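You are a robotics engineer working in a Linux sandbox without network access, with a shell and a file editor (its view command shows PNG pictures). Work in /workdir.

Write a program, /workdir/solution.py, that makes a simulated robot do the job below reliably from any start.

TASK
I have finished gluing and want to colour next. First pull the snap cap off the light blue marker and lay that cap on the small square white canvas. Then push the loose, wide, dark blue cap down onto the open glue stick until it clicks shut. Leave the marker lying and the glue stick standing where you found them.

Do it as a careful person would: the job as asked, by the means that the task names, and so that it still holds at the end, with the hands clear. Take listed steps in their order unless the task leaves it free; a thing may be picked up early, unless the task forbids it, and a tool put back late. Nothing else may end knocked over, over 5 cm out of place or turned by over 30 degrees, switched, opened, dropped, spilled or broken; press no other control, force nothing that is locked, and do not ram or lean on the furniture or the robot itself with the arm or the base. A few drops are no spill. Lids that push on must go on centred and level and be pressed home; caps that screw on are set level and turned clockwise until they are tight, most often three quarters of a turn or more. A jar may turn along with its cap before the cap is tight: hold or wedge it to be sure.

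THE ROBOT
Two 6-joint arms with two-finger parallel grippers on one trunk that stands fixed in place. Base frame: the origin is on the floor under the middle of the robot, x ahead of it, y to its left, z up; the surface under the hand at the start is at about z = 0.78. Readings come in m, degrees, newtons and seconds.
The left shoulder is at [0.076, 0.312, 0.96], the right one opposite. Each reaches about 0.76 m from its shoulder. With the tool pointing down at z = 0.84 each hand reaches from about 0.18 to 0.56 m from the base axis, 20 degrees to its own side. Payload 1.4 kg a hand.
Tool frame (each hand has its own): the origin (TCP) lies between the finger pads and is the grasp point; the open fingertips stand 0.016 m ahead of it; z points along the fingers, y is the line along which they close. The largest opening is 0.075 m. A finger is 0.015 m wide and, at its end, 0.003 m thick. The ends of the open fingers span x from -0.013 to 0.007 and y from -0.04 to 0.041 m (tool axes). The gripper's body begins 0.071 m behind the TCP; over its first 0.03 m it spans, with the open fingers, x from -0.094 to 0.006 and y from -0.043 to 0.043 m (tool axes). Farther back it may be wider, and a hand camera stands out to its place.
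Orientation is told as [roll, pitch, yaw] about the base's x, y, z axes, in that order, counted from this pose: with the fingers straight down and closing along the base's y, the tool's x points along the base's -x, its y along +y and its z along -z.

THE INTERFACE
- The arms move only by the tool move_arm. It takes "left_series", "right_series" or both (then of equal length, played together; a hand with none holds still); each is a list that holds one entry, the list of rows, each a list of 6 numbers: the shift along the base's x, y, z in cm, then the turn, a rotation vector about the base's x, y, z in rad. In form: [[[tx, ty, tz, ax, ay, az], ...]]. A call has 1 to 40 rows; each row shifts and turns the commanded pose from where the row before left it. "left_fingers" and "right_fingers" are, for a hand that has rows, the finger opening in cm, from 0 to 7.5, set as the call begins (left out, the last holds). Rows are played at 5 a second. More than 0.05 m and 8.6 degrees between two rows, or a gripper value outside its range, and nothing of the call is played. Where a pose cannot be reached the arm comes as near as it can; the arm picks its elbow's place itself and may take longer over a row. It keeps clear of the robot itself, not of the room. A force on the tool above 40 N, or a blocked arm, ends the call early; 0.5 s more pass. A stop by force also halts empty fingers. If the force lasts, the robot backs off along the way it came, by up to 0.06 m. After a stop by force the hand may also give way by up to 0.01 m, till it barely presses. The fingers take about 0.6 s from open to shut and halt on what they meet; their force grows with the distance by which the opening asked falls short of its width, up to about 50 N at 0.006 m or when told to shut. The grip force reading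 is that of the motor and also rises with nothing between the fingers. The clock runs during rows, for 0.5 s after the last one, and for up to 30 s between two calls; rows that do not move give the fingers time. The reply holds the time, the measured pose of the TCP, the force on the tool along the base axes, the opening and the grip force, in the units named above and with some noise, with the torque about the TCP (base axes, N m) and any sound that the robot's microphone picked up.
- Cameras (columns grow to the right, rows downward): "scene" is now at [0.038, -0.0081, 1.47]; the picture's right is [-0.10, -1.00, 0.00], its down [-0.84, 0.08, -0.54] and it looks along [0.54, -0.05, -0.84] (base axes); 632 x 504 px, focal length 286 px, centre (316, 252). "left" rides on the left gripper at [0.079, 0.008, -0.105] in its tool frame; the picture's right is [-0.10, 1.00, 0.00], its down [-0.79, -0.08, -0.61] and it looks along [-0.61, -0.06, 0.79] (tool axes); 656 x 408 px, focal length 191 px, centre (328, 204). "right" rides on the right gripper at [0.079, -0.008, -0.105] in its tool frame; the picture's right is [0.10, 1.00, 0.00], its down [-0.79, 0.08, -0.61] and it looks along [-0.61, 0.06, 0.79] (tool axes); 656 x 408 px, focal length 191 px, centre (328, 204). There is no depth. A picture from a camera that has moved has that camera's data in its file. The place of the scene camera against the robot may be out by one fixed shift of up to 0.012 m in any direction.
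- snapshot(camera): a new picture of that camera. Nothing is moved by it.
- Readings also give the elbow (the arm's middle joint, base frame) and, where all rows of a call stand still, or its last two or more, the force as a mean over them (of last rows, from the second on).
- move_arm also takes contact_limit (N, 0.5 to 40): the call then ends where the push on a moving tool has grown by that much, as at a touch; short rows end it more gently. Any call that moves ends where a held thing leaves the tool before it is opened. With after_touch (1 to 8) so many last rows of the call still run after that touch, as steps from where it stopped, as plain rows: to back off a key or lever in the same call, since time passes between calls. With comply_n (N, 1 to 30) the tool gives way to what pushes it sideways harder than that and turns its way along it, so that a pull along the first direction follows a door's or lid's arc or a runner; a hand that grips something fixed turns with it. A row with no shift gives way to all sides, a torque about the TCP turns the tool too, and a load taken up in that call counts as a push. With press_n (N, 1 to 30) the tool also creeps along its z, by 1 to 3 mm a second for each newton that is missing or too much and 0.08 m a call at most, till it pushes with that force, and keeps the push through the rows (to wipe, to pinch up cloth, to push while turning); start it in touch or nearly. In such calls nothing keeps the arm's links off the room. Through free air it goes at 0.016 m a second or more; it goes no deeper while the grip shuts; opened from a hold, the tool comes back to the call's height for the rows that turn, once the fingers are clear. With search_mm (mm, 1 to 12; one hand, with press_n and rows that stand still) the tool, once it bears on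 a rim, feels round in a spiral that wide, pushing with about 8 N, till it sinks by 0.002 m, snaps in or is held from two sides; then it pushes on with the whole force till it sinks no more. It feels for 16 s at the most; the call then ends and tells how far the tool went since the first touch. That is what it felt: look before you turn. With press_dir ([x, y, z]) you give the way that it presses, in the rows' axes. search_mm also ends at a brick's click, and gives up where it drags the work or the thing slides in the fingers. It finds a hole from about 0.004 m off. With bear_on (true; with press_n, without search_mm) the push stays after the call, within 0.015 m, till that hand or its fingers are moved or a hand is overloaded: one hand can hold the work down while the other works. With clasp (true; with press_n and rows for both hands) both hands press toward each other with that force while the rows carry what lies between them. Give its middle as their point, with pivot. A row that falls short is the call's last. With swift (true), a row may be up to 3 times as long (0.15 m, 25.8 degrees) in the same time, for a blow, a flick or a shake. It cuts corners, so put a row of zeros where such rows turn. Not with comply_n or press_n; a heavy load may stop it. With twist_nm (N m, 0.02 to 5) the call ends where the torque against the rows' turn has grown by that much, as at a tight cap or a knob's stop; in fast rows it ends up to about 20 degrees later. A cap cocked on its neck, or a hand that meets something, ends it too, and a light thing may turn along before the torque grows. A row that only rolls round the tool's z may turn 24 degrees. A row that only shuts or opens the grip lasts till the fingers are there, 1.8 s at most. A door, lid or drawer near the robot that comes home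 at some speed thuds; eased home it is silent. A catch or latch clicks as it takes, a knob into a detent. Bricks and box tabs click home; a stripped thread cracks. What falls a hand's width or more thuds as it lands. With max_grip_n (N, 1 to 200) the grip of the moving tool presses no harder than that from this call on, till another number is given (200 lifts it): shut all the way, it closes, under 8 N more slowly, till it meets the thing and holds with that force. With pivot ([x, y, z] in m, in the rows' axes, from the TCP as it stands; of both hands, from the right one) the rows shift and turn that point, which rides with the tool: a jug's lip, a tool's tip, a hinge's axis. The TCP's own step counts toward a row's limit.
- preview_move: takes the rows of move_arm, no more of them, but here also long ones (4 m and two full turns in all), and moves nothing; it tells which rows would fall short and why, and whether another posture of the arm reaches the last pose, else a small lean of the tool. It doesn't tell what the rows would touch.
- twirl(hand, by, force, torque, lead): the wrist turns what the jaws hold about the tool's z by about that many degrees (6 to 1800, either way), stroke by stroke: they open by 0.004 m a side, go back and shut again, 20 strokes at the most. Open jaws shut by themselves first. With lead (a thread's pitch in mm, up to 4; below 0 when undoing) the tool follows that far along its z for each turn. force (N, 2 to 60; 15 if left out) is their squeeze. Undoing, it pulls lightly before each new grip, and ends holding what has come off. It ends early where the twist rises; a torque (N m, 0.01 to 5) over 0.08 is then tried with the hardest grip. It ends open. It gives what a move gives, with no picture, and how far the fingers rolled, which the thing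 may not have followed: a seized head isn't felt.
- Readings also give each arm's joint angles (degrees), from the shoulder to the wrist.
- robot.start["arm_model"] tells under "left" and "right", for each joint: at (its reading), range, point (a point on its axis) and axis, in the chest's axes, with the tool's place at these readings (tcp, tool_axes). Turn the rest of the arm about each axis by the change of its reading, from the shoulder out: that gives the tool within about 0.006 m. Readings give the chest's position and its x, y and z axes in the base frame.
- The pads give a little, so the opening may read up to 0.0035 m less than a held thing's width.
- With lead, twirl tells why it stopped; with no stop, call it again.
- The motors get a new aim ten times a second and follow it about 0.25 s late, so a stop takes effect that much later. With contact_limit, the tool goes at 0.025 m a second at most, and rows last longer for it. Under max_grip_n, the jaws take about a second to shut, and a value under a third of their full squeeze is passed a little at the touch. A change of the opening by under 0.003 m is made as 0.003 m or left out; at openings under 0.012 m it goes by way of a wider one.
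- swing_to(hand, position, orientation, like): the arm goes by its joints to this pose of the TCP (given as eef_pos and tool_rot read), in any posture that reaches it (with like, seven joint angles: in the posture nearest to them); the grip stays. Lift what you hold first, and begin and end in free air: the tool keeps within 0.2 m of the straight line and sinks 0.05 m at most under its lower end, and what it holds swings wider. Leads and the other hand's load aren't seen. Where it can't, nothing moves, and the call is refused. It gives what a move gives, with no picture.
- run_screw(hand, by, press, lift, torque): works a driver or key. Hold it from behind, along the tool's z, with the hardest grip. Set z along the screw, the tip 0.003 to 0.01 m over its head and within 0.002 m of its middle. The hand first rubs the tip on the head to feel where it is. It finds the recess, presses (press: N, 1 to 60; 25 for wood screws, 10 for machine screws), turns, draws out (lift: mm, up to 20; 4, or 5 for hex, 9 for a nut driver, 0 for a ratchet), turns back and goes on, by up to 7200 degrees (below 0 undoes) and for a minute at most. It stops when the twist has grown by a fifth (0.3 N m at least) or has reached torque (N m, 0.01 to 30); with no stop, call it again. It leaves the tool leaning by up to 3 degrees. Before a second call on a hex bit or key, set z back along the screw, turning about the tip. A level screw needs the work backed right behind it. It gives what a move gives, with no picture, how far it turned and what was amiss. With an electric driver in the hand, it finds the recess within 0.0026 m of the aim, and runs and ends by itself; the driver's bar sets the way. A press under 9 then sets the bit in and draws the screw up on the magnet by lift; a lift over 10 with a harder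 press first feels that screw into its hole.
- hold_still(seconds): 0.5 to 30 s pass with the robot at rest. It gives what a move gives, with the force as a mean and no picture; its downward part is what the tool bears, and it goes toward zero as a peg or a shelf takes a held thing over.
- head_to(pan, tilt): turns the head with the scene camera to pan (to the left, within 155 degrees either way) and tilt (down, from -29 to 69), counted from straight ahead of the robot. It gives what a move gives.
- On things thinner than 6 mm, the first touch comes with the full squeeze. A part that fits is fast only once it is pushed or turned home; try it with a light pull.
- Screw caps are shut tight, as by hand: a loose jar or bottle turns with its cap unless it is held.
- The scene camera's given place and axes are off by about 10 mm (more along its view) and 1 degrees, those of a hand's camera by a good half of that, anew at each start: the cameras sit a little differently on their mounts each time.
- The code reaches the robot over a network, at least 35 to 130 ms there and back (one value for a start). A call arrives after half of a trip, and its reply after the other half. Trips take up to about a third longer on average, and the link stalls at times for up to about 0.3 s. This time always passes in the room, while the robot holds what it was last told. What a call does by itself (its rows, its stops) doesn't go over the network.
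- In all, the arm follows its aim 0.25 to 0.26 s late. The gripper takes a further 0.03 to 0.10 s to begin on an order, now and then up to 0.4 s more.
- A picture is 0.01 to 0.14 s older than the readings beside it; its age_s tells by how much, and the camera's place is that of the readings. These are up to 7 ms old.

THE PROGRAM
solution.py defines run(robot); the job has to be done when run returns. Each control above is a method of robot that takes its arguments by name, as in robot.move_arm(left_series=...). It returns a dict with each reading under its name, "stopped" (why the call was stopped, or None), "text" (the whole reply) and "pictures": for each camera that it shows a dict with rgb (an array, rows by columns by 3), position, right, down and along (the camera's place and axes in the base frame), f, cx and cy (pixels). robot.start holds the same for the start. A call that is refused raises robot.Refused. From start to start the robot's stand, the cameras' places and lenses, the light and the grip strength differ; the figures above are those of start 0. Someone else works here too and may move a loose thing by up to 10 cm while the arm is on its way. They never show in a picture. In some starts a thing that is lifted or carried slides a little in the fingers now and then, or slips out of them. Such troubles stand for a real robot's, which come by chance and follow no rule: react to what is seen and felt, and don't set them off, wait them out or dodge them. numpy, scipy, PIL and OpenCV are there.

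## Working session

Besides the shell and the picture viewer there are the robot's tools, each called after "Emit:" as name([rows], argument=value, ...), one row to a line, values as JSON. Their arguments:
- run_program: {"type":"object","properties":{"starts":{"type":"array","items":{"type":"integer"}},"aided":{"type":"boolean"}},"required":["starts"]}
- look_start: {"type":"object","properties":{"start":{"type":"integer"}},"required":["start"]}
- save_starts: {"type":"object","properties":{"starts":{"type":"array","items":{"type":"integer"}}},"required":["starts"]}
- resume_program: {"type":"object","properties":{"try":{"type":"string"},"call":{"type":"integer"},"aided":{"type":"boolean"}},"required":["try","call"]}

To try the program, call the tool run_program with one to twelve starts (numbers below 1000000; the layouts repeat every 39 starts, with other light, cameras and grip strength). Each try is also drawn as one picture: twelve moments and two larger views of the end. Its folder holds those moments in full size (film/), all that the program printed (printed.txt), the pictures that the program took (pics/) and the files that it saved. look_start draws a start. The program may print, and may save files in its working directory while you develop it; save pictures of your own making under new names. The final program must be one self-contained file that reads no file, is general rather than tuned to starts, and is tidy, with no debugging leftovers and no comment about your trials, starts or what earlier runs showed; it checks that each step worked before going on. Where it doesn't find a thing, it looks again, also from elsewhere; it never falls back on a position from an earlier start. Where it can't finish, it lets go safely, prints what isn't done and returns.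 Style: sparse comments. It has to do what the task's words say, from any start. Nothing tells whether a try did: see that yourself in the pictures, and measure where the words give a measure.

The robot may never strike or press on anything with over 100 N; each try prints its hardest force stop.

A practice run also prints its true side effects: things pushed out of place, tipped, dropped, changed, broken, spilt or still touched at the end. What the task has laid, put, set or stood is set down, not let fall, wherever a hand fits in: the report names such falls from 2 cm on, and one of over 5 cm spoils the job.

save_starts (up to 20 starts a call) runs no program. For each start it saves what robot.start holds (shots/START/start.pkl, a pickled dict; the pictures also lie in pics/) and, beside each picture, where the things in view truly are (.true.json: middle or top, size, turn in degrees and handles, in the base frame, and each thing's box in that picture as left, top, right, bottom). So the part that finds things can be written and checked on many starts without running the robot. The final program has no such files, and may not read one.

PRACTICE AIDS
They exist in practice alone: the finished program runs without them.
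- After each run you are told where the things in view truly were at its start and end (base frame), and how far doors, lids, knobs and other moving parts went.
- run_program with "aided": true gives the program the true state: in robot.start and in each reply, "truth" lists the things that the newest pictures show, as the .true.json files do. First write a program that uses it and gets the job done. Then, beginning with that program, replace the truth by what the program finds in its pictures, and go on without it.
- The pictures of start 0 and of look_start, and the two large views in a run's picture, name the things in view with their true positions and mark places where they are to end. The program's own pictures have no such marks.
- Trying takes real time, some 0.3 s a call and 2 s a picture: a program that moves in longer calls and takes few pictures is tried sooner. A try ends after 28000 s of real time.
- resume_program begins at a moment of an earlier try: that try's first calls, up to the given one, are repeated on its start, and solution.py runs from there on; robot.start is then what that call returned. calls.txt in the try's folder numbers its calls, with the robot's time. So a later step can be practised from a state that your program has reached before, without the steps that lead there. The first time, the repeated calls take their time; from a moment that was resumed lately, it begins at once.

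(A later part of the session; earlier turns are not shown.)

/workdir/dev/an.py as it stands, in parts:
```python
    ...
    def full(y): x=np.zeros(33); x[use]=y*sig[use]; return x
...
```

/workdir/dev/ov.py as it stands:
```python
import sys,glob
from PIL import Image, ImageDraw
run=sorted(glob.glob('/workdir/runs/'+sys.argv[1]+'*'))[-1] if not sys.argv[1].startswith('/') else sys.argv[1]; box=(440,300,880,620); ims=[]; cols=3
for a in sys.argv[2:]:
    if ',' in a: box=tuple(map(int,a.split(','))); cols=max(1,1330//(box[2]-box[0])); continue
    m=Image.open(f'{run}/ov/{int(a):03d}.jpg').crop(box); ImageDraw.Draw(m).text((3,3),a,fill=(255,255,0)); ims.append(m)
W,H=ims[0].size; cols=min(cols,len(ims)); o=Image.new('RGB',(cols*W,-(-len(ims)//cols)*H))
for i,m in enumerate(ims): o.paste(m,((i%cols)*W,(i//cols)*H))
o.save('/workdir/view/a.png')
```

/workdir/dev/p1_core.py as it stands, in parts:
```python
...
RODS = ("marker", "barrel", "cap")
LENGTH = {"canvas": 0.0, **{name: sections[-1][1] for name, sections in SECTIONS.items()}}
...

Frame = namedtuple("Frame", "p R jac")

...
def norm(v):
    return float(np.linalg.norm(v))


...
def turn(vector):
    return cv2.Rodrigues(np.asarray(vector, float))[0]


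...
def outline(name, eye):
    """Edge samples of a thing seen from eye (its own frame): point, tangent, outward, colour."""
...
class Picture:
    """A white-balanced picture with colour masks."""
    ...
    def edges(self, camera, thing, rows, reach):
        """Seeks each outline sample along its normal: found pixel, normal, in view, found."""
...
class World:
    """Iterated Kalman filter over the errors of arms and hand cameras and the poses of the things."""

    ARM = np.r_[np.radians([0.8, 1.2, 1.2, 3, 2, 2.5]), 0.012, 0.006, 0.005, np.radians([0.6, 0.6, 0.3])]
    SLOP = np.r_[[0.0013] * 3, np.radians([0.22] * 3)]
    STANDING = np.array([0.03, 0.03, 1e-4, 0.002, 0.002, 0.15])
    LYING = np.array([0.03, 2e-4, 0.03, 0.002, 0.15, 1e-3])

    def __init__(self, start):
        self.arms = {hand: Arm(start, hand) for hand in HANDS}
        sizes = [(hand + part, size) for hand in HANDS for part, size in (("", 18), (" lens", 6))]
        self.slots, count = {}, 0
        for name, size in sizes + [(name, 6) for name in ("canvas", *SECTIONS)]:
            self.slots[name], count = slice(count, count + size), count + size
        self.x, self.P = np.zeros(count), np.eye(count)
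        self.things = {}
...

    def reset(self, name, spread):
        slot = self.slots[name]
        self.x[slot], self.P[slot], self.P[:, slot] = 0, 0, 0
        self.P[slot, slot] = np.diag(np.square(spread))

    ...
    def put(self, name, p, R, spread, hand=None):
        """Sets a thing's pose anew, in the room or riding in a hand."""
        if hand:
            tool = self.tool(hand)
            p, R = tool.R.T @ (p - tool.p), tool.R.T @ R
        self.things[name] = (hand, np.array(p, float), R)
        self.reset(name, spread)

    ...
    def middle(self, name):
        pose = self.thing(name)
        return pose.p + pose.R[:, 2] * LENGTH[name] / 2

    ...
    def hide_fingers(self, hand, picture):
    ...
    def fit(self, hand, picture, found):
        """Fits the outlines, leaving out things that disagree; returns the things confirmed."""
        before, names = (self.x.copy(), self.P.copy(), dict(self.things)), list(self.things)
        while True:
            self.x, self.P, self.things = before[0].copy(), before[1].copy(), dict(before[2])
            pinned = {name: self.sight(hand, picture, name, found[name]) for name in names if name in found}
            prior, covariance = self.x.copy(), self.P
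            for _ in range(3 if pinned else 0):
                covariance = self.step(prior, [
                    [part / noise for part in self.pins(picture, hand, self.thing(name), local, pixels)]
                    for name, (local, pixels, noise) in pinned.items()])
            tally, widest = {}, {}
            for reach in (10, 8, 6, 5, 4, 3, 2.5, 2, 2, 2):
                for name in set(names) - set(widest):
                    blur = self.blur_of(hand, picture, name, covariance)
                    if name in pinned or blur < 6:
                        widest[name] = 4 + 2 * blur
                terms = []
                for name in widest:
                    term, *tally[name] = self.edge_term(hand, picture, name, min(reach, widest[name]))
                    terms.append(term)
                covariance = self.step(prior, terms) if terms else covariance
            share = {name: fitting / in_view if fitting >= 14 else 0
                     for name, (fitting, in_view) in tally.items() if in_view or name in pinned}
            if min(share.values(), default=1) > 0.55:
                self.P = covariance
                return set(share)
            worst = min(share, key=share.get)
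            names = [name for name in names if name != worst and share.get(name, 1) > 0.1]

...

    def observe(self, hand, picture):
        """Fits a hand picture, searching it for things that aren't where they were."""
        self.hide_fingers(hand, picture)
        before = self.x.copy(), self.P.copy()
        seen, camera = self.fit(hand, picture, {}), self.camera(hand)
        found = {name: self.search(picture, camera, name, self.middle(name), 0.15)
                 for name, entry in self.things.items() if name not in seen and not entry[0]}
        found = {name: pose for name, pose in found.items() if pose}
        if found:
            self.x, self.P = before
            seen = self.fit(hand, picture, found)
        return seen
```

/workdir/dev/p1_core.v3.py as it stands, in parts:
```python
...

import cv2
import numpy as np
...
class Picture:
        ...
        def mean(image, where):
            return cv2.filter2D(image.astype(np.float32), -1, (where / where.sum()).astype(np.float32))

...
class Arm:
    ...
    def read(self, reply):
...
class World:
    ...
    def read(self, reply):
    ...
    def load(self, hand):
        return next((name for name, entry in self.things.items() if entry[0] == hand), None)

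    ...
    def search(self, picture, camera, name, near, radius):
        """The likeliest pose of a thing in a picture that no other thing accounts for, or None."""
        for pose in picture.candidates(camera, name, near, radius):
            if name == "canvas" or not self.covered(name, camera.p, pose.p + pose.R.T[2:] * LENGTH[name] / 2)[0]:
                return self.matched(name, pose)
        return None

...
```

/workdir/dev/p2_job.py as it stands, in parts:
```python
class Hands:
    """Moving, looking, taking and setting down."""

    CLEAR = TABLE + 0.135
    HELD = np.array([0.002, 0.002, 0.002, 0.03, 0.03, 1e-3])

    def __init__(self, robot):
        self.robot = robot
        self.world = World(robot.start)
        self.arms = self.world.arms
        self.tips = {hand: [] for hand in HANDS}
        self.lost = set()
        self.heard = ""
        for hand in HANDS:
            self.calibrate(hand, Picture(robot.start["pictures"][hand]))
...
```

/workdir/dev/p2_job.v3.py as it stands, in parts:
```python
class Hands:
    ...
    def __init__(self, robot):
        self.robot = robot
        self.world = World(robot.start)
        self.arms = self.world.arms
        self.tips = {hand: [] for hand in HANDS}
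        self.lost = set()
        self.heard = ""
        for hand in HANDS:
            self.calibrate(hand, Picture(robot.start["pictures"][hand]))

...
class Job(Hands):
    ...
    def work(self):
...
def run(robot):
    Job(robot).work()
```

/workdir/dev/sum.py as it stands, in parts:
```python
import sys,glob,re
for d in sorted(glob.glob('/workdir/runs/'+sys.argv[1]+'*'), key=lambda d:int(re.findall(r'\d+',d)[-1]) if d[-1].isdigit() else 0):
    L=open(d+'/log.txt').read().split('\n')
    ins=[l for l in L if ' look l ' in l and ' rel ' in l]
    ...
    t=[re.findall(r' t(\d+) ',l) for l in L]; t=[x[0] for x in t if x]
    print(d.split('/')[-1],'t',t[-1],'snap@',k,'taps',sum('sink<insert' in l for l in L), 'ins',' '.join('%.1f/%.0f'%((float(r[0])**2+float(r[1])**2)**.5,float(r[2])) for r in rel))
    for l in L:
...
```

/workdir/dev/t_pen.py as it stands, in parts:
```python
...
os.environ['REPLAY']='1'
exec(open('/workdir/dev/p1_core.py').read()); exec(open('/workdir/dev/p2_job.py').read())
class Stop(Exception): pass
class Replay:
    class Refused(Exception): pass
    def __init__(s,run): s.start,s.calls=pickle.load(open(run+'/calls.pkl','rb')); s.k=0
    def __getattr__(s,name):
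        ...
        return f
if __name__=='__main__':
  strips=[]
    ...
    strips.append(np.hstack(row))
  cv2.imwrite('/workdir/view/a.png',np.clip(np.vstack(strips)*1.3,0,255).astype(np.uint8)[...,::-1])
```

```bash
cd /workdir; cat > dev/t_tap.py <<'E'
import glob,re,sys,numpy as np
import matplotlib; matplotlib.use('Agg'); import matplotlib.pyplot as plt
vec=lambda s:np.array([float(x) for x in s.split()])
fig,ax=plt.subplots(1,2,figsize=(12,6)); seat=[]; T=[]
for pre in sys.argv[1:]:
  for d in sorted(glob.glob('/workdir/runs/'+pre+'*')):
    L=open(d+'/log.txt').read().split('\n'); last=None; taps=[]
    for i,l in enumerate(L):
        if ' hover<insert' in l and ' sink<insert' in L[i+1]:
            j=i+1; S=[]
            while ' sink<insert' in L[j] and 'hover' not in L[j]: S.append(L[j]); j+=1
            tcp=vec(re.findall(r'tcp \[(.*?)\]',l)[0]); a=np.arctan2(tcp[1]+312,tcp[0]-76); R=np.array([[np.cos(a),np.sin(a)],[-np.sin(a),np.cos(a)]])
            k=j
            while ' look l' not in L[k]: k+=1
            if ' rel ' not in L[k]: continue
            rel=vec(re.findall(r'rel \[(.*?)\]',L[k])[0])
            if len(S)==2 and 'hover<sink' not in L[j]: continue
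            m=R@vec(re.findall(r'miss \[(.*?)\]',S[0])[0])[:2]; ok=rel[2]<75.5
            T.append((*m,ok)); taps.append(ok)
            if ok: seat.append(R@rel[:2])
    print(d.split('/')[-1][4:],len(taps),end='; ')
T=np.array(T); seat=np.array(seat)
for ok,c in ((1,'g'),(0,'r')): ax[0].scatter(*T[T[:,2]==ok,:2].T,c=c)
ax[1].scatter(*seat.T)
for a in ax: a.set_xlim(-3,3); a.set_ylim(-3,3); a.grid(); a.set_xlabel('forward')
print('\nrate',T[:,2].mean(),'seat',seat.mean(0),seat.std(0)); plt.savefig('/workdir/view/a.png',dpi=80)
E
python3 dev/t_tap.py 011 012 013 015
```

```text
Traceback (most recent call last):
  File "/workdir/dev/t_tap.py", line 2, in <module>
    import matplotlib; matplotlib.use('Agg'); import matplotlib.pyplot as plt
    ^^^^^^^^^^^^^^^^^
ModuleNotFoundError: No module named 'matplotlib'
```

```bash
cd /workdir; python3 - <<'E'
s=open('dev/t_tap.py').read()
s=s.replace("import matplotlib; matplotlib.use('Agg'); import matplotlib.pyplot as plt","import cv2").replace("fig,ax=plt.subplots(1,2,figsize=(12,6)); ","")
i=s.index("for ok,c in")
s=s[:i]+'''o=np.full((480,960,3),255,np.uint8)
for k in range(0,961,80): cv2.line(o,(k,0),(k,480),(200,200,200) if k%240 else (0,0,0)); cv2.line(o,(0,k),(960,k),(200,200,200) if k%240 else (0,0,0))
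for x,y,ok in T: cv2.circle(o,(int(240+80*x),int(240-80*y)),5,(0,170,0) if ok else (0,0,255),-1)
for x,y in seat: cv2.circle(o,(int(720+80*x),int(240-80*y)),5,(255,0,0),-1)
print('\\nrate',T[:,2].mean(),'seat',seat.mean(0),seat.std(0)); cv2.imwrite('/workdir/view/a.png',o)
'''
open('dev/t_tap.py','w').write(s)
E
python3 dev/t_tap.py 011 012 013 015
```

```text
start1 2; start15 5; start19 5; start20 1; start21 5; start22 4; start100 3; start101 1; start102 1; start103 1; start104 3; start105 3; start106 1; start107 6; start108 5; start109 2; start110 2; start111 2; start0 2; start1 4; start2 1; start3 0; start4 0; start5 0; start6 1; start7 0; start0 2; start1 1; start10 1; start11 1; start2 2; start3 1; start4 1; start5 1; start6 1; start7 1; start8 9; start9 6; 
rate 0.39080459770114945 seat [-0.07563171 -0.02736568] [0.83363695 0.33173933]
```

View /workdir/view/a.png

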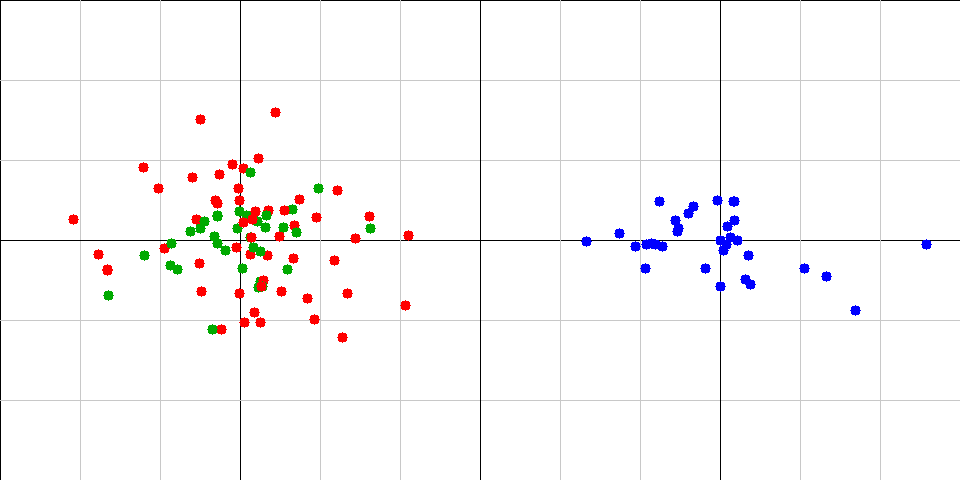

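```bash
cd /workdir; awk '/bring_lid/{f=1} f' runs/015_start9/log.txt | sed -e 's/<close_stick//; s/barrel,//; s/cap,//; s/canvas,//' | cut -c1-190 | head -36; grep -A14 EVENT runs/015_start10/log.txt | cut -c1-170;  grep -A8 EVENT runs/015_start8/log.txt | cut -c1-170
```

```text
77 t136 rise<lift<bring_lid<close_stic r tcp [ 562.6 -147.0  821.9] lag [ -5   0 -10] Fz-2 w25.8  miss [ 1.3 -0.5  1.9] 0.3
78 look r lid,stick dtool [ 0.3 -0.0  0.0] 0.2 lid@r[ 569.1 -144.6  810.3]
   ** EVENT ['slide', 'lid', 'bring_lid', 0, 3, 3, 8]
79 t139 rise<bring_lid r tcp [ 563.0 -146.8  905.9] lag [ -3   1 -12] Fz-3 w25.8  miss [0.2 0.2 0.4] 0.3
80 t142 bring_lid r tcp [552.1 -71.6 906.9] lag [-2 -1  3] Fz1 w25.8  miss [-0.1 -2.5 -4.2] 0.6
81 look r lid,stick dtool [-0.8  0.2  0.8] 0.2 lid@r[561.0 -66.7 894.2] rel [  2.7  -1.0 101.8]
82 t148 travel l tcp [530.8  49.5 915.5] lag [3 4 4] Fz-2 w75.1  miss [2.7 4.2 0.5] 0.6
83 t148 travel l tcp [529.3  43.7 897.4] lag [2 2 4] Fz1 w75.1  miss [ 1.2 -1.6  2.3] 0.2
84 look r lid,stick dtool [-1.2  0.3 -0.0] 0.1 lid@r[560.9 -65.6 893.4] barrel[549.0 201.7 788.7] rel [  3.9  -0.1 101.1]
85 look l lid,stick dtool [-0.3  1.3 -1.1] 0.3 lid@r[557.7 -67.4 895.6] rel [  1.1  -1.5 103.3]
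86 t151 hover<insert r tcp [551.2 -68.8 896.7] lag [0 0 4] Fz-1 w25.8  miss [ 1.2 -0.1  1.3] 0.5
87 look r lid,stick dtool [ 0.1 -0.0 -0.2] 0.1 lid@r[557.8 -65.7 884.7] rel [ 1.2  0.1 92.4]
88 look l lid,stick dtool [-0.0 -0.0  0.0] 0.0 lid@r[558.0 -65.7 884.7] rel [ 1.3  0.1 92.3]
89 t153 sink<insert r tcp [551.7 -68.8 891.0] lag [0 0 5] Fz0 w25.8  miss [ 0.9 -0.3  1.0] 0.3
90 t154 sink<insert r tcp [552.5 -67.6 889.4] lag [1 0 8] Fz1 w25.8  miss [1.7 0.9 2.4] 0.4
91 look r lid,stick dtool [-0.2  0.0 -0.2] 0.1 lid@r[558.5 -64.6 877.4] rel [ 1.6  0.9 85.1]
92 look l lid,stick dtool [ 0.0  0.0 -0.0] 0.0 lid@r[558.8 -64.4 877.1] rel [ 2.0  1.1 84.8]
93 t156 hover<insert r tcp [549.9 -65.8 883.0] lag [-1  1  3] Fz1 w25.8  miss [-0.7  3.1 -2.9] 0.5
94 t158 hover<insert r tcp [550.1 -68.7 885.4] lag [ -4   0 -12] Fz-2 w25.8  miss [-0.6  0.2 -0.5] 0.3
95 t159 sink<insert r tcp [552.4 -69.4 887.2] lag [-2  0 -6] Fz-1 w25.8  miss [ 1.7 -0.5  4.3] 0.7
96 t161 hover<sink<insert r tcp [550.6 -71.9 889.4] lag [ -3  -1 -11] Fz-2 w25.8  miss [-0.1 -3.0 -2.9] 0.3
97 t162 hover<sink<insert r tcp [551.3 -70.4 893.0] lag [-2 -2 -9] Fz-3 w25.8  miss [ 0.7 -1.5  0.8] 0.2
98 look r lid,stick dtool [-0.1 -0.0  0.2] 0.1 lid@r[557.2 -67.3 881.4] rel [ 0.4 -1.8 89.0]
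99 look l lid,stick dtool [-0.0 -0.1  0.0] 0.0 lid@r[557.4 -67.3 881.2] rel [ 0.5 -1.7 88.9]
100 t164 hover<insert r tcp [550.8 -69.4 895.1] lag [-2 -3 -7] Fz-3 w25.8  miss [-0.2 -0.5  1.4] 0.2
101 t166 sink<insert r tcp [550.6 -68.2 890.8] lag [ 0 -1  6] Fz1 w25.8  miss [-0.4  0.7  1.1] 0.4
102 t167 sink<insert r tcp [550.6 -68.8 889.1] lag [-1  0  6] Fz1 w25.8  miss [-0.4  0.1  2.3] 0.2
103 look r lid,stick dtool [-0.3  0.0 -0.0] 0.0 lid@r[555.9 -65.6 877.3] rel [-0.9  0.2 84.9]
104 look l lid,stick dtool [-0.0 -0.0  0.1] 0.0 lid@r[556.1 -65.4 877.1] rel [-0.7  0.2 84.7]
105 t169 hover<insert r tcp [552.6 -67.4 888.5] lag [-1  0  4] Fz1 w25.8  miss [1.5 1.6 2.7] 0.4
106 t171 hover<insert r tcp [549.4 -69.5 882.9] lag [-2  1  3] Fz1 w25.8  miss [-1.7 -0.4 -2.9] 0.3
107 t172 hover<insert r tcp [549.2 -68.8 882.9] lag [-2  0  1] Fz-0 w25.8  miss [-2.0  0.2 -2.9] 0.3
108 t173 hover<insert r tcp [549.4 -68.8 883.0] lag [-4  1 -1] Fz-1 w25.8  miss [-1.8  0.3 -2.8] 0.3
109 t174 hover<insert r tcp [549.9 -69.2 884.5] lag [-3  1  0] Fz-1 w25.8  miss [-1.3 -0.2 -1.3] 0.3
110 t175 sink<insert r tcp [551.7 -69.4 884.8] lag [-1  2  7] Fz0 w25.8  miss [ 0.5 -0.4  2.0] 0.1
111 t176 sink<insert r tcp [554.1 -68.7 882.2] lag [2 1 8] Fz2 w25.8  miss [2.9 0.4 3.4] 0.7
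   ** EVENT ['slide', 'cap', 'lay_cap<convey', 0, 4, 3, 10]
42 t78 convey<lay<lay_cap r tcp [338.7  60.6 830.1] lag [0 0 3] Fz1 w13.9  miss [ 1.7 -0.6 -0.7] 0.1
43 look r canvas dtool [ 0.2 -0.1  0.3] 0.0 barrel@l[341.0 176.6 821.7] cap@r[338.5  66.9 814.6]
44 t82 lay<lay_cap r tcp [336.6  62.4 824.9] lag [-1  0 -6] Fz-1 w13.7  miss [-0.5  1.9 -0.7] 0.4
45 look r canvas dtool [-0.3 -0.2  0.2] 0.3 barrel@l[340.7 176.7 821.6] cap@r[335.9  71.2 810.5]
46 t84 lay<lay_cap r tcp [337.3  59.6 816.5] lag [1 1 5] Fz1 w13.7  miss [ 0.2 -1.0 -0.1] 0.2
47 t86 relax<release<lay<lay_cap r tcp [335.7  58.8 815.7] lag [-3 -1 -4] Fz-1 w13.7 
48 t87 grip<release<lay<lay_cap r tcp [335.7  58.8 815.6] lag [-3 -1 -4] Fz-1 w24.7 
49 t90 rise<lay<lay_cap r tcp [336.6  58.7 875.9] lag [-2 -1 -9] Fz-2 w24.7  miss [ 0.9 -0.1  0.3] 0.1
50 look r barrel,canvas,cap dtool [-1.2  0.4  0.2] 0.2 barrel@l[339.2 178.8 821.1] cap[335.1  67.5 804.8]
51 t92 rise<park<lay_cap r tcp [335.5  58.6 916.4] lag [-2 -2 -8] Fz-3 w24.7  miss [ 0.1 -0.6  1.4] 0.4
52 t97 park<lay_cap r tcp [ 226.8 -338.7  987.9] lag [-1  3 -3] Fz-2 w75.0 
   ** EVENT ['slide', 'barrel', 'return_barrel<convey', 0, 5, 2, -8]
53 t104 convey<lay<return_barrel l tcp [409.5 199.1 830.0] lag [-2  1  0] Fz0 w13.5  miss [-0.4  2.0 -0.9] 0.3
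54 look l lid,stick dtool [-0.1 -0.9 -0.5] 0.1 barrel@l[444.8 199.1 819.1]
55 t108 lay<return_barrel l tcp [418.3 195.4 816.0] lag [1 0 7] Fz2 w13.5  miss [ 3.2 -1.7  5.7] 1.2
56 look l stick dtool [0.1 0.1 0.5] 0.1 barrel@l[452.4 196.6 802.0]
57 t111 lay<return_barrel l tcp [419.4 195.1 807.8] lag [ 8 -4 13] Fz5 w13.5  miss [ 4.3 -2.0  6.4] 1.4
58 t113 relax<release<lay<return_barre l tcp [419.9 194.7 807.9] lag [ 0  0 -2] Fz-0 w13.5 
59 t114 grip<release<lay<return_barrel l tcp [419.9 195.0 807.8] lag [ 0  0 -2] Fz-1 w24.5 
60 t117 rise<lay<return_barrel l tcp [419.4 195.5 868.6] lag [-4  2 -7] Fz-3 w24.5  miss [-0.5  0.5  0.7] 0.3
61 look l barrel,lid,stick dtool [-0.4  0.3 -1.1] 0.2
62 t120 rise<park<return_barrel l tcp [419.1 197.1 915.3] lag [-3  0 -7] Fz-2 w24.5  miss [0.1 1.4 0.3] 0.2
63 t124 park<return_barrel l tcp [230.4 355.1 986.9] lag [ 1 -1 -2] Fz-1 w75.0 
64 t128 travel<approach<clasp<take<clo r tcp [ 458.3 -155.0  913.6] lag [-4 -3 -1] Fz-2 w48.1  miss [-0.7 -3.1 -1.4] 0.3
65 t129 travel<approach<clasp<take<clo r tcp [ 457.4 -152.2  888.9] lag [1 0 4] Fz3 w48.1  miss [-1.6 -0.3 -2.2] 0.4
66 look r barrel,canvas,cap,lid,stick dtool [-1.7  1.5  1.1] 0.4 barrel[455.5 196.9 789.9] cap[333.8  65.9 805.6]
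   ** EVENT ['slide', 'marker', 'uncap<convey', 0, 5, 3, 8]
26 t52 convey<uncap l tcp [349.0 232.6 832.1] lag [0 2 1] Fz1 w13.5  miss [1.3 0.1 0.1] 0.3
27 look l canvas,lid,marker,stick dtool [ 1.7 -1.5  2.6] 0.5 marker@l[350.3 176.4 818.4] lid[ 476.1 -102.4  792.2]
28 t58 travel<approach<clasp<uncap r tcp [353.5 110.4 908.0] lag [ 3 -2  3] Fz-1 w46.0  miss [ 3.6 -1.6 -1.3] 0.5
29 look r canvas,marker dtool [1.2 0.4 1.5] 0.6 marker@l[350.6 177.0 818.8]
30 t61 approach<clasp<uncap r tcp [350.1 112.4 855.6] lag [ 3 -1  6] Fz2 w46.0  miss [-0.2 -0.2  0.5] 0.2
31 look r canvas,marker dtool [ 0.1 -2.1  0.6] 0.3 marker@l[350.7 178.7 820.3]
32 t63 approach<clasp<uncap r tcp [349.8 112.1 834.2] lag [ 2 -1  6] Fz1 w46.0  miss [-1.0 -2.1 -1.2] 0.5
33 look r canvas dtool [ 0.3 -0.5  0.5] 0.0 marker@l[350.8 178.7 820.3]
```

```bash
cd /workdir; for d in runs/01[0-2]_start*; do echo -n "$(basename $d | cut -c10-): "; python3 - $d <<'E'
import sys,re,numpy as np
L=open(sys.argv[1]+'/log.txt').read().split('\n')
g=[l for l in L if re.search(r'grip<clasp<take<(close|cap|clo)',l) or ('grip<' in l and re.search(r'w25\.\d',l) and 'release' not in l)]
s=[l for l in L if ' press' in l and 'tcp' in l]
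v=lambda l:np.array([float(x) for x in re.findall(r'tcp \[(.*?)\]',l)[0].split()])
print((v(g[0])-v(s[-1]))[:2].round() if g and s else '-',end=' | ')
E
done
```

```text
1: - | 10: - | 11: - | 12: - | 13: - | 14: - | 15: - | 16: - | 17: - | 18: - | 8: - | 9: - | 1: [  9. -81.] | 15: [ 12. -78.] | 19: [ 12. -77.] | 20: [ 10. -77.] | 21: [ 10. -78.] | 22: [ 11. -77.] | 100: [ 14. -78.] | 101: [ 11. -80.] | 102: [ 10. -78.] | 103: [  9. -78.] | 104: [ 11. -78.] | 105: [ 10. -75.] | 106: [ 12. -79.] | 107: [ 13. -78.] | 108: [ 11. -79.] | 109: [ 15. -79.] | 110: [ 10. -77.] | 111: [ 11. -77.] | 
```

```bash
cd /workdir; cat > dev/t_dump.py <<'E'
import pickle,sys,glob,os,copy,traceback
os.environ['REPLAY']='1'
exec(open('/workdir/dev/p1_core.v3.py').read()); exec(open('/workdir/dev/p2_job.v3.py').read())
class Stop(Exception): pass
class Replay:
    class Refused(Exception): pass
    def __init__(s,run): s.start,s.calls=pickle.load(open(run+'/calls.pkl','rb')); s.k=0
    def __getattr__(s,name):
        def f(**kw):
            if s.k>=len(s.calls): raise Stop()
            n,_,rep=s.calls[s.k]; s.k+=1
            if n!=name: raise Stop()
            return rep
        return f
def one(run):
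    out=[]
    class J(Job):
        def look(s,hand):
            st=[f.name for f in traceback.extract_stack()]
            w=copy.deepcopy(s.world); k=s.robot.k
            seen=super().look(hand)
            out.append(dict(run=run,k=k+1,hand=hand,stack=st[st.index('attempt')+1:-1],world=w,shot=s.robot.calls[k][2]['pictures'][hand],seen=seen))
            return seen
    try: J(Replay(run)).work()
    except Stop: print('stop',run)
    pickle.dump(out,open('/tmp/looks_%s.pkl'%run.split('/')[-1],'wb')); return len(out)
if __name__=='__main__':
    import multiprocessing as mp
    print(mp.Pool(4).map(one,sorted(glob.glob('/workdir/runs/012_start*'))))
E
nproc; time OMP_NUM_THREADS=1 OPENBLAS_NUM_THREADS=1 python3 dev/t_dump.py | tail -3
```

```text
2
Done.
Done.
[41, 39, 38, 37, 41, 41, 37, 49, 47, 40, 39, 39]
real	1m36.387s
user	3m8.295s
sys	0m1.140s
```

```bash
cd /workdir; python3 - <<'E'
p='dev/p1_core.py'; s=open(p).read()
def rep(a,b):
    global s
    assert s.count(a)==1,(s.count(a),a)
    s=s.replace(a,b)
rep('''        """Fits the outlines, leaving out things that disagree; returns the things confirmed."""''',
    '''        """Fits the outlines, leaving out things that disagree; returns how much of the others fits."""''')
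rep('''        before, names = (self.x.copy(), self.P.copy(), dict(self.things)), list(self.things)
        while True:
            self.x, self.P, self.things = before[0].copy(), before[1].copy(), dict(before[2])
''','''        before, names = self.state(), list(self.things)
        while True:
            self.restore(before)
''')
rep("                return set(share)\n","                return share\n")
rep('''    def reset(self, name, spread):''','''    def state(self):
        return self.x.copy(), self.P.copy(), dict(self.things)

    def restore(self, state):
        self.x, self.P, self.things = (part.copy() for part in state)

    def reset(self, name, spread):''')
rep('''    LYING = np.array([0.03, 2e-4, 0.03, 0.002, 0.15, 1e-3])
''','''    LYING = np.array([0.03, 2e-4, 0.03, 0.002, 0.15, 1e-3])
''')
rep('''Frame = namedtuple''','''HELD = np.array([0.002, 0.002, 0.002, 0.03, 0.03, 1e-3])

Frame = namedtuple''')
i=s.index("    def observe(self, hand, picture):")
s=s[:i]+'''    def slid(self, picture, camera, name):
        """Of the poses to which a held thing may have slid between the pads, the one that shows most edges."""
        tool, thing = self.tool(self.things[name][0]), self.thing(name)
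        pad, shifts = tool.p + tool.R[:, 2] * 0.011, np.linspace(-0.006, 0.006, 5)
        best = (-np.inf, thing)
        for angle, x, z in product(np.radians(range(-24, 25, 3)), shifts, shifts):
            spin = turn(tool.R[:, 1] * angle)
            pose = Frame(pad + spin @ (thing.p - pad) + tool.R @ [x, 0, z], spin @ thing.R, None)
            found = picture.edges(camera, pose, outline(name, pose.R.T @ (camera.p - pose.p)), 2)[3]
            best = max(best, (found.sum() - 5 * abs(angle) - 300 * np.hypot(x, z), pose), key=lambda entry: entry[0])
        return best[1]

    def observe(self, hand, picture, load=None):
        """Fits a hand picture, searching it for things that aren't where they were."""
        self.hide_fingers(hand, picture)
        before = self.state()
        seen, camera = self.fit(hand, picture, {}), self.camera(hand)
        found = {name: self.search(picture, camera, name, self.middle(name), 0.15)
                 for name, entry in self.things.items() if name not in seen and not entry[0]}
        found = {name: pose for name, pose in found.items() if pose}
        if found:
            self.restore(before)
            seen = self.fit(hand, picture, found)
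        if load and seen.get(load, 0) < 0.8:
            plain = self.state()
            self.restore(before)
            self.put(load, *self.slid(picture, self.camera(hand), load)[:2], HELD, self.things[load][0])
            again = self.fit(hand, picture, found)
            if again.get(load, 0) > max(seen.get(load, 0) + 0.12, 0.75):
                return set(again)
            self.restore(plain)
        return set(seen)
'''
open(p,'w').write(s)
E
cat > dev/t_slide.py <<'E'
import pickle,sys,glob,os,copy,time
exec(open('/workdir/dev/p1_core.py').read()); exec(open('/workdir/dev/p2_job.py').read())
np.set_printoptions(precision=1,suppress=True,linewidth=200)
def slide(w,name,dx,dz,deg):
    hand,p,R=w.things[name]; r=turn([0,np.radians(deg),0]); c=np.array([0,0,0.011])
    w.things[name]=(hand,c+r@(p-c)+[dx/1000,0,dz/1000],r@R)
def rel(w,name):
    t=w.tool(w.things[name][0]); b=w.thing(name); return t.R.T@(b.p+b.R[:,2]*(LENGTH[name] if name in RODS else 0)-t.p), t.R.T@b.R[:,2]
def shares(f):
    L=pickle.load(open(f,'rb')); out=[]
    for e in L:
        if 'check_load' in e['stack'] or 'watch' in e['stack'] or e['stack'][-1]=='bring_lid':
            w=copy.deepcopy(e['world']); name=w.load('right' if 'watch' in e['stack'] else e['hand'])
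            if name in (None,'cap'): continue
            pic=Picture(e['shot']); w.hide_fingers(e['hand'],pic); sh=w.fit(e['hand'],pic,{}).get(name,0); a=rel(w,name); tag=''
            if sh<0.8:
                w=copy.deepcopy(e['world']); w.observe(e['hand'],Picture(e['shot']),name); b=rel(w,name)
                if norm(a[0]-b[0])>1e-4: tag='[SWITCH k%d %.1fmm %.1fdeg]'%(e['k'],1000*norm(a[0]-b[0]),np.degrees(norm(a[1]-b[1])))
            out.append('%s%s%d%s'%(name[0],e['hand'][0],100*sh,tag))
    return f[-7:-4]+' '+' '.join(out)
def slides(f):
    L=pickle.load(open(f,'rb')); out=[]; rng=np.random.default_rng(int(f[-7:-4])); done=set()
    for i,e in enumerate(L):
        watch='watch' in e['stack']
        if not ('check_load' in e['stack'] and 'lift' not in e['stack'] or watch and e['hand']=='right'): continue
        name=e['world'].load(e['hand'])
        if name in (None,'cap') or name in done: continue
        done.add(name)
        def go(pert,load):
            w=copy.deepcopy(e['world'])
            if pert is not None: slide(w,name,*pert)
            seen=w.observe(e['hand'],Picture(e['shot']),load)
            if watch: seen=w.observe('left',Picture(L[i+1]['shot']),load)
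            return rel(w,name),name in seen
        ref,_=go(None,None)
        for k in range(3):
            pert=np.r_[rng.uniform(-5,5,2),rng.uniform(-15,15)]; row='%s %s'%(name,pert)
            for load in (None,name):
                r,ok=go(pert,load); row+=' | %s %.1fmm %.1fdeg'%('ok' if ok else '--',1000*norm(r[0]-ref[0]),np.degrees(norm(r[1]-ref[1])))
            out.append(row)
    return '\n'.join(out)
if __name__=='__main__':
    import multiprocessing as mp
    print('\n'.join(mp.Pool(2).map(globals()[sys.argv[1]],sorted(glob.glob('/tmp/looks_012*'))[:int(sys.argv[2])])))
E
export OMP_NUM_THREADS=1 OPENBLAS_NUM_THREADS=1; time python3 dev/t_slide.py shares 12
```

```text
100 ml95 ml100 bl100 bl94 lr100 lr84 lr64 ll91 lr69 ll97 lr74 ll80 lr75 ll92 lr70 ll90 lr78 ll95
101 ml81 ml93 bl78 bl85 lr85 lr75 lr75 ll93 lr69 ll100 lr76 ll91 lr76 ll100 lr85 ll94
102 ml100 ml100 bl100 bl93 lr100 lr72 lr65 ll91 lr65 ll97 lr66 ll97 lr68 ll100
103 ml95 ml82 bl90 bl94 lr96 lr85 lr86 ll84 lr78 ll91 lr80 ll100 lr100 ll100
104 ml100 ml100 bl100 bl100 lr100 lr84 lr88 ll100 lr95 ll100 lr88 ll94 lr88 ll100 lr84 ll100 lr92 ll100
105 ml100 ml100 bl100 bl100 lr100 lr80 lr72 ll79 lr73 ll97 lr62 ll96 lr74 ll96 lr74 ll94 lr76 ll96
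106 ml100 ml86 bl100 bl88 lr100 lr88 lr84 ll87 lr77 ll97 lr76 ll89 lr81 ll95
107 ml100 ml100 bl84 bl83 lr100 lr77 lr78 ll100 lr75 ll100 lr77 ll100 lr83 ll97 lr71 ll100 lr64 ll100 lr75 ll100 lr72 ll97 lr75 ll97 lr79 ll100
108 ml100 ml95 bl100 bl88 lr93 lr68 lr69 ll91 lr73 ll100 lr78 ll88 lr77 ll88 lr78 ll94 lr78 ll89 lr72 ll89 lr78 ll97
109 ml93 ml82 bl82 bl0 lr96 lr85 lr81 ll94 lr80 ll97 lr84 ll91 lr84 ll100 lr84 ll97
110 ml100 ml100 bl88 bl88 lr86 lr96 lr69 ll100 lr77 ll100 lr81 ll97 lr79 ll97 lr88 ll97
111 ml95 ml100 bl94 bl94 lr96 lr73 lr0[SWITCH k84 3.8mm 13.8deg] ll93 lr93 ll97 lr93 ll88 lr93 ll91 lr79 ll94
real	0m44.585s
user	1m22.859s
sys	0m0.302s
```

```bash
cd /workdir; export OMP_NUM_THREADS=1 OPENBLAS_NUM_THREADS=1; time python3 dev/t_slide.py slides 6 | sort
```

```text
barrel [  4.9   4.2 -10.1] | -- 10.6mm 10.6deg | ok 5.1mm 1.7deg
barrel [ -3.9  -2.5 -13.3] | -- 24.8mm 14.6deg | ok 4.6mm 1.1deg
barrel [ 0.1 -0.4 -0.2] | ok 0.6mm 0.2deg | ok 0.6mm 0.2deg
barrel [ 0.7 -1.1 -4.4] | -- 12.5mm 7.3deg | ok 1.6mm 0.1deg
barrel [ 2.6  3.3 -8.4] | -- 9.3mm 8.9deg | ok 0.7mm 0.4deg
barrel [ 2.8  0.4 12.7] | -- 22.2mm 12.3deg | ok 59.5mm 31.9deg
barrel [ 3.2 -4.3  1.1] | ok 4.0mm 1.1deg | ok 4.0mm 1.1deg
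barrel [-0.2 -1.3 -7. ] | ok 12.0mm 6.6deg | ok 5.0mm 1.2deg
barrel [-0.3 -4.7 11.8] | -- 12.1mm 8.8deg | -- 12.1mm 8.8deg
barrel [-0.6  4.6 -5.7] | ok 8.2mm 5.3deg | ok 9.1mm 0.6deg
barrel [-0.6 -0.2  7.2] | ok 11.0mm 6.1deg | ok 11.0mm 6.1deg
barrel [-2.1  0.6  7. ] | ok 12.0mm 6.4deg | ok 12.0mm 6.4deg
barrel [-2.6 -3.9 -4.6] | ok 9.1mm 4.3deg | ok 9.1mm 4.3deg
barrel [-2.8  3.1  5.4] | ok 4.1mm 1.8deg | ok 4.1mm 1.8deg
barrel [-3.  -2.4 -5.2] | ok 8.9mm 4.7deg | ok 8.9mm 4.7deg
barrel [-3.1  4.8 -6.5] | ok 9.2mm 6.1deg | ok 9.2mm 6.1deg
barrel [0.4 5.  0.1] | ok 4.3mm 0.2deg | ok 4.3mm 0.2deg
barrel [1.3 0.8 3. ] | ok 5.0mm 2.7deg | ok 5.0mm 2.7deg
lid [  2.4   0.7 -11.2] | ok 1.7mm 9.2deg | ok 1.7mm 9.2deg
lid [ -2.3   2.  -13.2] | ok 1.3mm 7.8deg | ok 1.3mm 7.8deg
lid [ -2.9  -0.9 -10.1] | ok 1.0mm 7.5deg | ok 1.4mm 6.6deg
lid [ -3.5   1.1 -13.4] | -- 10.0mm 15.0deg | ok 1.4mm 4.1deg
lid [ 0.9  2.3 12.6] | ok 1.9mm 7.7deg | ok 2.2mm 6.0deg
lid [ 1.1  3.  -3.6] | ok 1.1mm 2.2deg | ok 1.1mm 2.2deg
lid [ 1.5 -1.5  0.2] | ok 0.3mm 0.2deg | ok 0.3mm 0.2deg
lid [ 2.7 -0.1 14.9] | -- 6.3mm 14.3deg | ok 1.7mm 6.4deg
lid [ 4.2  1.5 -9.1] | ok 2.4mm 8.2deg | ok 1.7mm 2.1deg
lid [ 4.7  0.  -9.3] | ok 1.2mm 6.8deg | ok 1.2mm 6.8deg
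lid [ 4.8 -1.1 -5.3] | ok 1.2mm 6.6deg | ok 0.4mm 4.2deg
lid [-1.3 -4.4 -7.5] | ok 2.2mm 7.5deg | ok 1.7mm 2.6deg
lid [-1.5 -2.8  6.7] | ok 0.4mm 3.1deg | ok 0.4mm 3.1deg
lid [-4.6  3.5 -3.9] | ok 1.0mm 1.0deg | ok 1.0mm 1.0deg
lid [1.  2.9 7.1] | ok 0.9mm 4.3deg | ok 0.9mm 4.3deg
lid [3.  0.6 1.9] | ok 0.4mm 0.7deg | ok 0.4mm 0.7deg
lid [3.4 3.2 5. ] | -- 5.3mm 3.6deg | ok 1.2mm 2.9deg
lid [3.6 3.  5.7] | -- 5.6mm 5.1deg | ok 0.8mm 1.9deg
marker [  1.4   4.9 -12.1] | -- 21.9mm 12.2deg | ok 2.4mm 0.1deg
marker [  3.6   3.6 -11.9] | -- 19.9mm 11.0deg | ok 5.6mm 2.1deg
marker [ 0.1 -1.  -8.8] | ok 20.8mm 8.6deg | ok 1.4mm 0.2deg
marker [ 0.9 -2.1 12.7] | -- 26.6mm 12.7deg | -- 26.6mm 12.7deg
marker [ 2.4 -0.9  4.3] | ok 1.9mm 0.4deg | ok 1.9mm 0.4deg
marker [ 3.3  1.  -6.3] | ok 14.8mm 6.2deg | ok 0.1mm 0.0deg
marker [ 3.4  1.9 -8.5] | -- 15.6mm 8.4deg | ok 0.5mm 0.1deg
marker [ 3.7 -1.4 14.2] | -- 32.2mm 14.2deg | ok 83.8mm 34.2deg
marker [ 3.9  0.6 14.8] | -- 35.4mm 14.9deg | ok 84.6mm 34.4deg
marker [ 4.4 -1.4  8.5] | ok 14.1mm 6.5deg | ok 73.4mm 29.1deg
marker [-1.9 -2.8 -9.5] | ok 21.0mm 8.4deg | ok 5.1mm 2.6deg
marker [-2.   1.8 -1.1] | ok 2.0mm 0.4deg | ok 2.0mm 0.4deg
marker [-2.1  1.6  6. ] | ok 17.2mm 6.8deg | ok 17.2mm 6.8deg
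marker [-3.4  0.9  9.7] | -- 20.8mm 9.9deg | ok 3.3mm 0.8deg
marker [-3.7 -1.2  7.6] | ok 13.4mm 7.4deg | ok 1.4mm 0.3deg
marker [-4.6  4.7  2.9] | ok 11.0mm 3.1deg | ok 11.0mm 3.1deg
marker [2.9 4.1 5.6] | ok 14.0mm 5.6deg | ok 14.0mm 5.6deg
marker [3.8 0.4 3.4] | ok 6.8mm 3.1deg | ok 6.8mm 3.1deg
real	0m52.899s
user	1m38.793s
sys	0m0.737s
```

```bash
cd /workdir; cat >> dev/t_slide.py <<'E'
E
python3 - <<'E'
p='/workdir/dev/t_slide.py'; s=open(p).read()
s=s.replace("if __name__=='__main__':",'''def wide(w,name,mm,deg):
    hand,p,R=w.things[name]; A=np.kron(np.eye(2),R.T); sl=w.slots[name]
    w.P[sl,sl]+=A@np.diag(np.square([mm/1000,0,mm/1000,0,np.radians(deg),0]))@A.T
def pitch(v): return np.degrees(np.arctan2(v[0],v[2]))
def lidwide(f):
    L=pickle.load(open(f,'rb')); out=[]
    for e in L:
        if 'watch' in e['stack'] and e['hand']=='left':
            w=copy.deepcopy(e['world']); w.observe('left',Picture(e['shot'])); a=rel(w,'lid'); h=(w.thing('lid').p-w.thing('stick').p)[2]
            row='%d:'%(h*1000)
            for pert in ((0,0,0),(2,2,10),(-2,-2,-10)):
                w=copy.deepcopy(e['world']); slide(w,'lid',*pert); wide(w,'lid',2,8); seen=w.observe('left',Picture(e['shot'])); b=rel(w,'lid')
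                row+='%s%.0f/%.1f '%('' if 'lid' in seen else '!',(pitch(b[1])-pitch(a[1])+180)%360-180,1000*norm(b[0]-a[0]))
            out.append(row)
    return f[-7:-4]+' '+'| '.join(out[:5])
if __name__=='__main__':''')
open(p,'w').write(s)
E
export OMP_NUM_THREADS=1 OPENBLAS_NUM_THREADS=1; time python3 dev/t_slide.py lidwide 12;  python3 dev/ov.py 015_start9 440,200,880,560 85 88 92 99 104 84
```

```text
100 104:1/0.2 2/0.5 -0/0.4 | 91:-0/0.4 1/0.5 -2/0.7 | 81:-0/0.7 2/0.6 -3/1.0 | 82:0/0.5 1/0.5 -1/0.7 | 80:0/0.1 2/0.6 -1/0.6 
101 107:0/0.3 1/0.5 -1/0.5 | 89:-1/0.2 -0/0.2 -2/0.6 | 90:-1/0.4 0/0.5 -3/0.8 | 83:-1/0.6 0/0.5 -3/1.0 | 75:-1/0.5 0/0.5 -2/0.8 
102 105:-0/0.4 1/0.6 -1/0.5 | 89:-0/0.2 1/0.5 -2/0.2 | 83:1/0.2 2/0.6 -1/0.4 | 73:-0/0.0 1/0.4 -1/0.3 
103 105:4/1.0 5/1.1 2/0.8 | 89:3/0.5 5/0.7 -2/0.3 | 84:4/0.4 5/0.7 2/0.6 | 72:2/0.8 4/0.8 -1/1.1 
104 103:0/0.3 1/0.5 -0/0.1 | 87:1/0.2 2/0.5 -0/0.1 | 81:1/0.5 3/0.9 0/0.1 | 75:1/0.4 2/0.5 -0/0.7 | 81:1/0.7 2/1.0 -1/0.3 
105 105:-1/0.2 0/0.6 -2/0.3 | 88:-0/0.2 1/0.5 -2/0.4 | 84:-0/0.1 1/0.4 -3/0.4 | 83:0/0.4 2/0.5 -1/0.6 | 82:0/0.3 2/0.6 -2/0.7 
106 105:-2/0.2 -1/0.5 -5/0.7 | 89:-2/0.5 -1/0.3 -4/0.8 | 82:-1/0.2 0/0.4 -3/0.6 | 72:-1/0.3 -0/0.2 -3/0.6 
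107 102:-1/0.3 0/0.4 -2/0.6 | 90:-0/0.3 1/0.3 -1/0.6 | 83:-0/0.3 1/0.4 -1/0.6 | 78:-1/0.1 0/0.4 -3/0.4 | 88:-1/0.2 0/0.3 -4/0.6 
108 105:-2/0.5 -1/0.6 -4/0.8 | 88:-1/0.2 1/0.6 -3/0.5 | 82:0/0.4 2/0.6 -1/0.7 | 84:1/0.7 3/0.8 -2/1.0 | 82:-0/0.2 2/0.8 -2/0.4 
109 101:-3/0.4 -2/0.4 -4/0.7 | 91:-2/0.6 -0/0.5 -3/0.9 | 81:-1/0.3 -0/0.4 -2/0.4 | 84:-2/0.6 -1/0.5 -3/1.0 | 72:-1/0.2 -0/0.2 -3/0.6 
110 104:0/0.2 1/0.4 -0/0.2 | 91:-1/0.1 1/0.3 -2/0.3 | 85:0/0.1 1/0.4 -2/0.3 | 83:1/0.4 2/0.4 -0/0.7 | 75:0/0.1 2/0.4 -1/0.3 
111 103:1/0.3 2/0.6 -0/0.2 | 89:-0/0.9 1/0.9 -2/1.2 | 81:-2/0.5 1/0.2 -6/1.0 | 82:-2/0.9 -0/0.8 -4/1.2 | 72:-0/0.1 1/0.4 -2/0.5 
real	0m19.449s
user	0m37.117s
sys	0m0.563s
```

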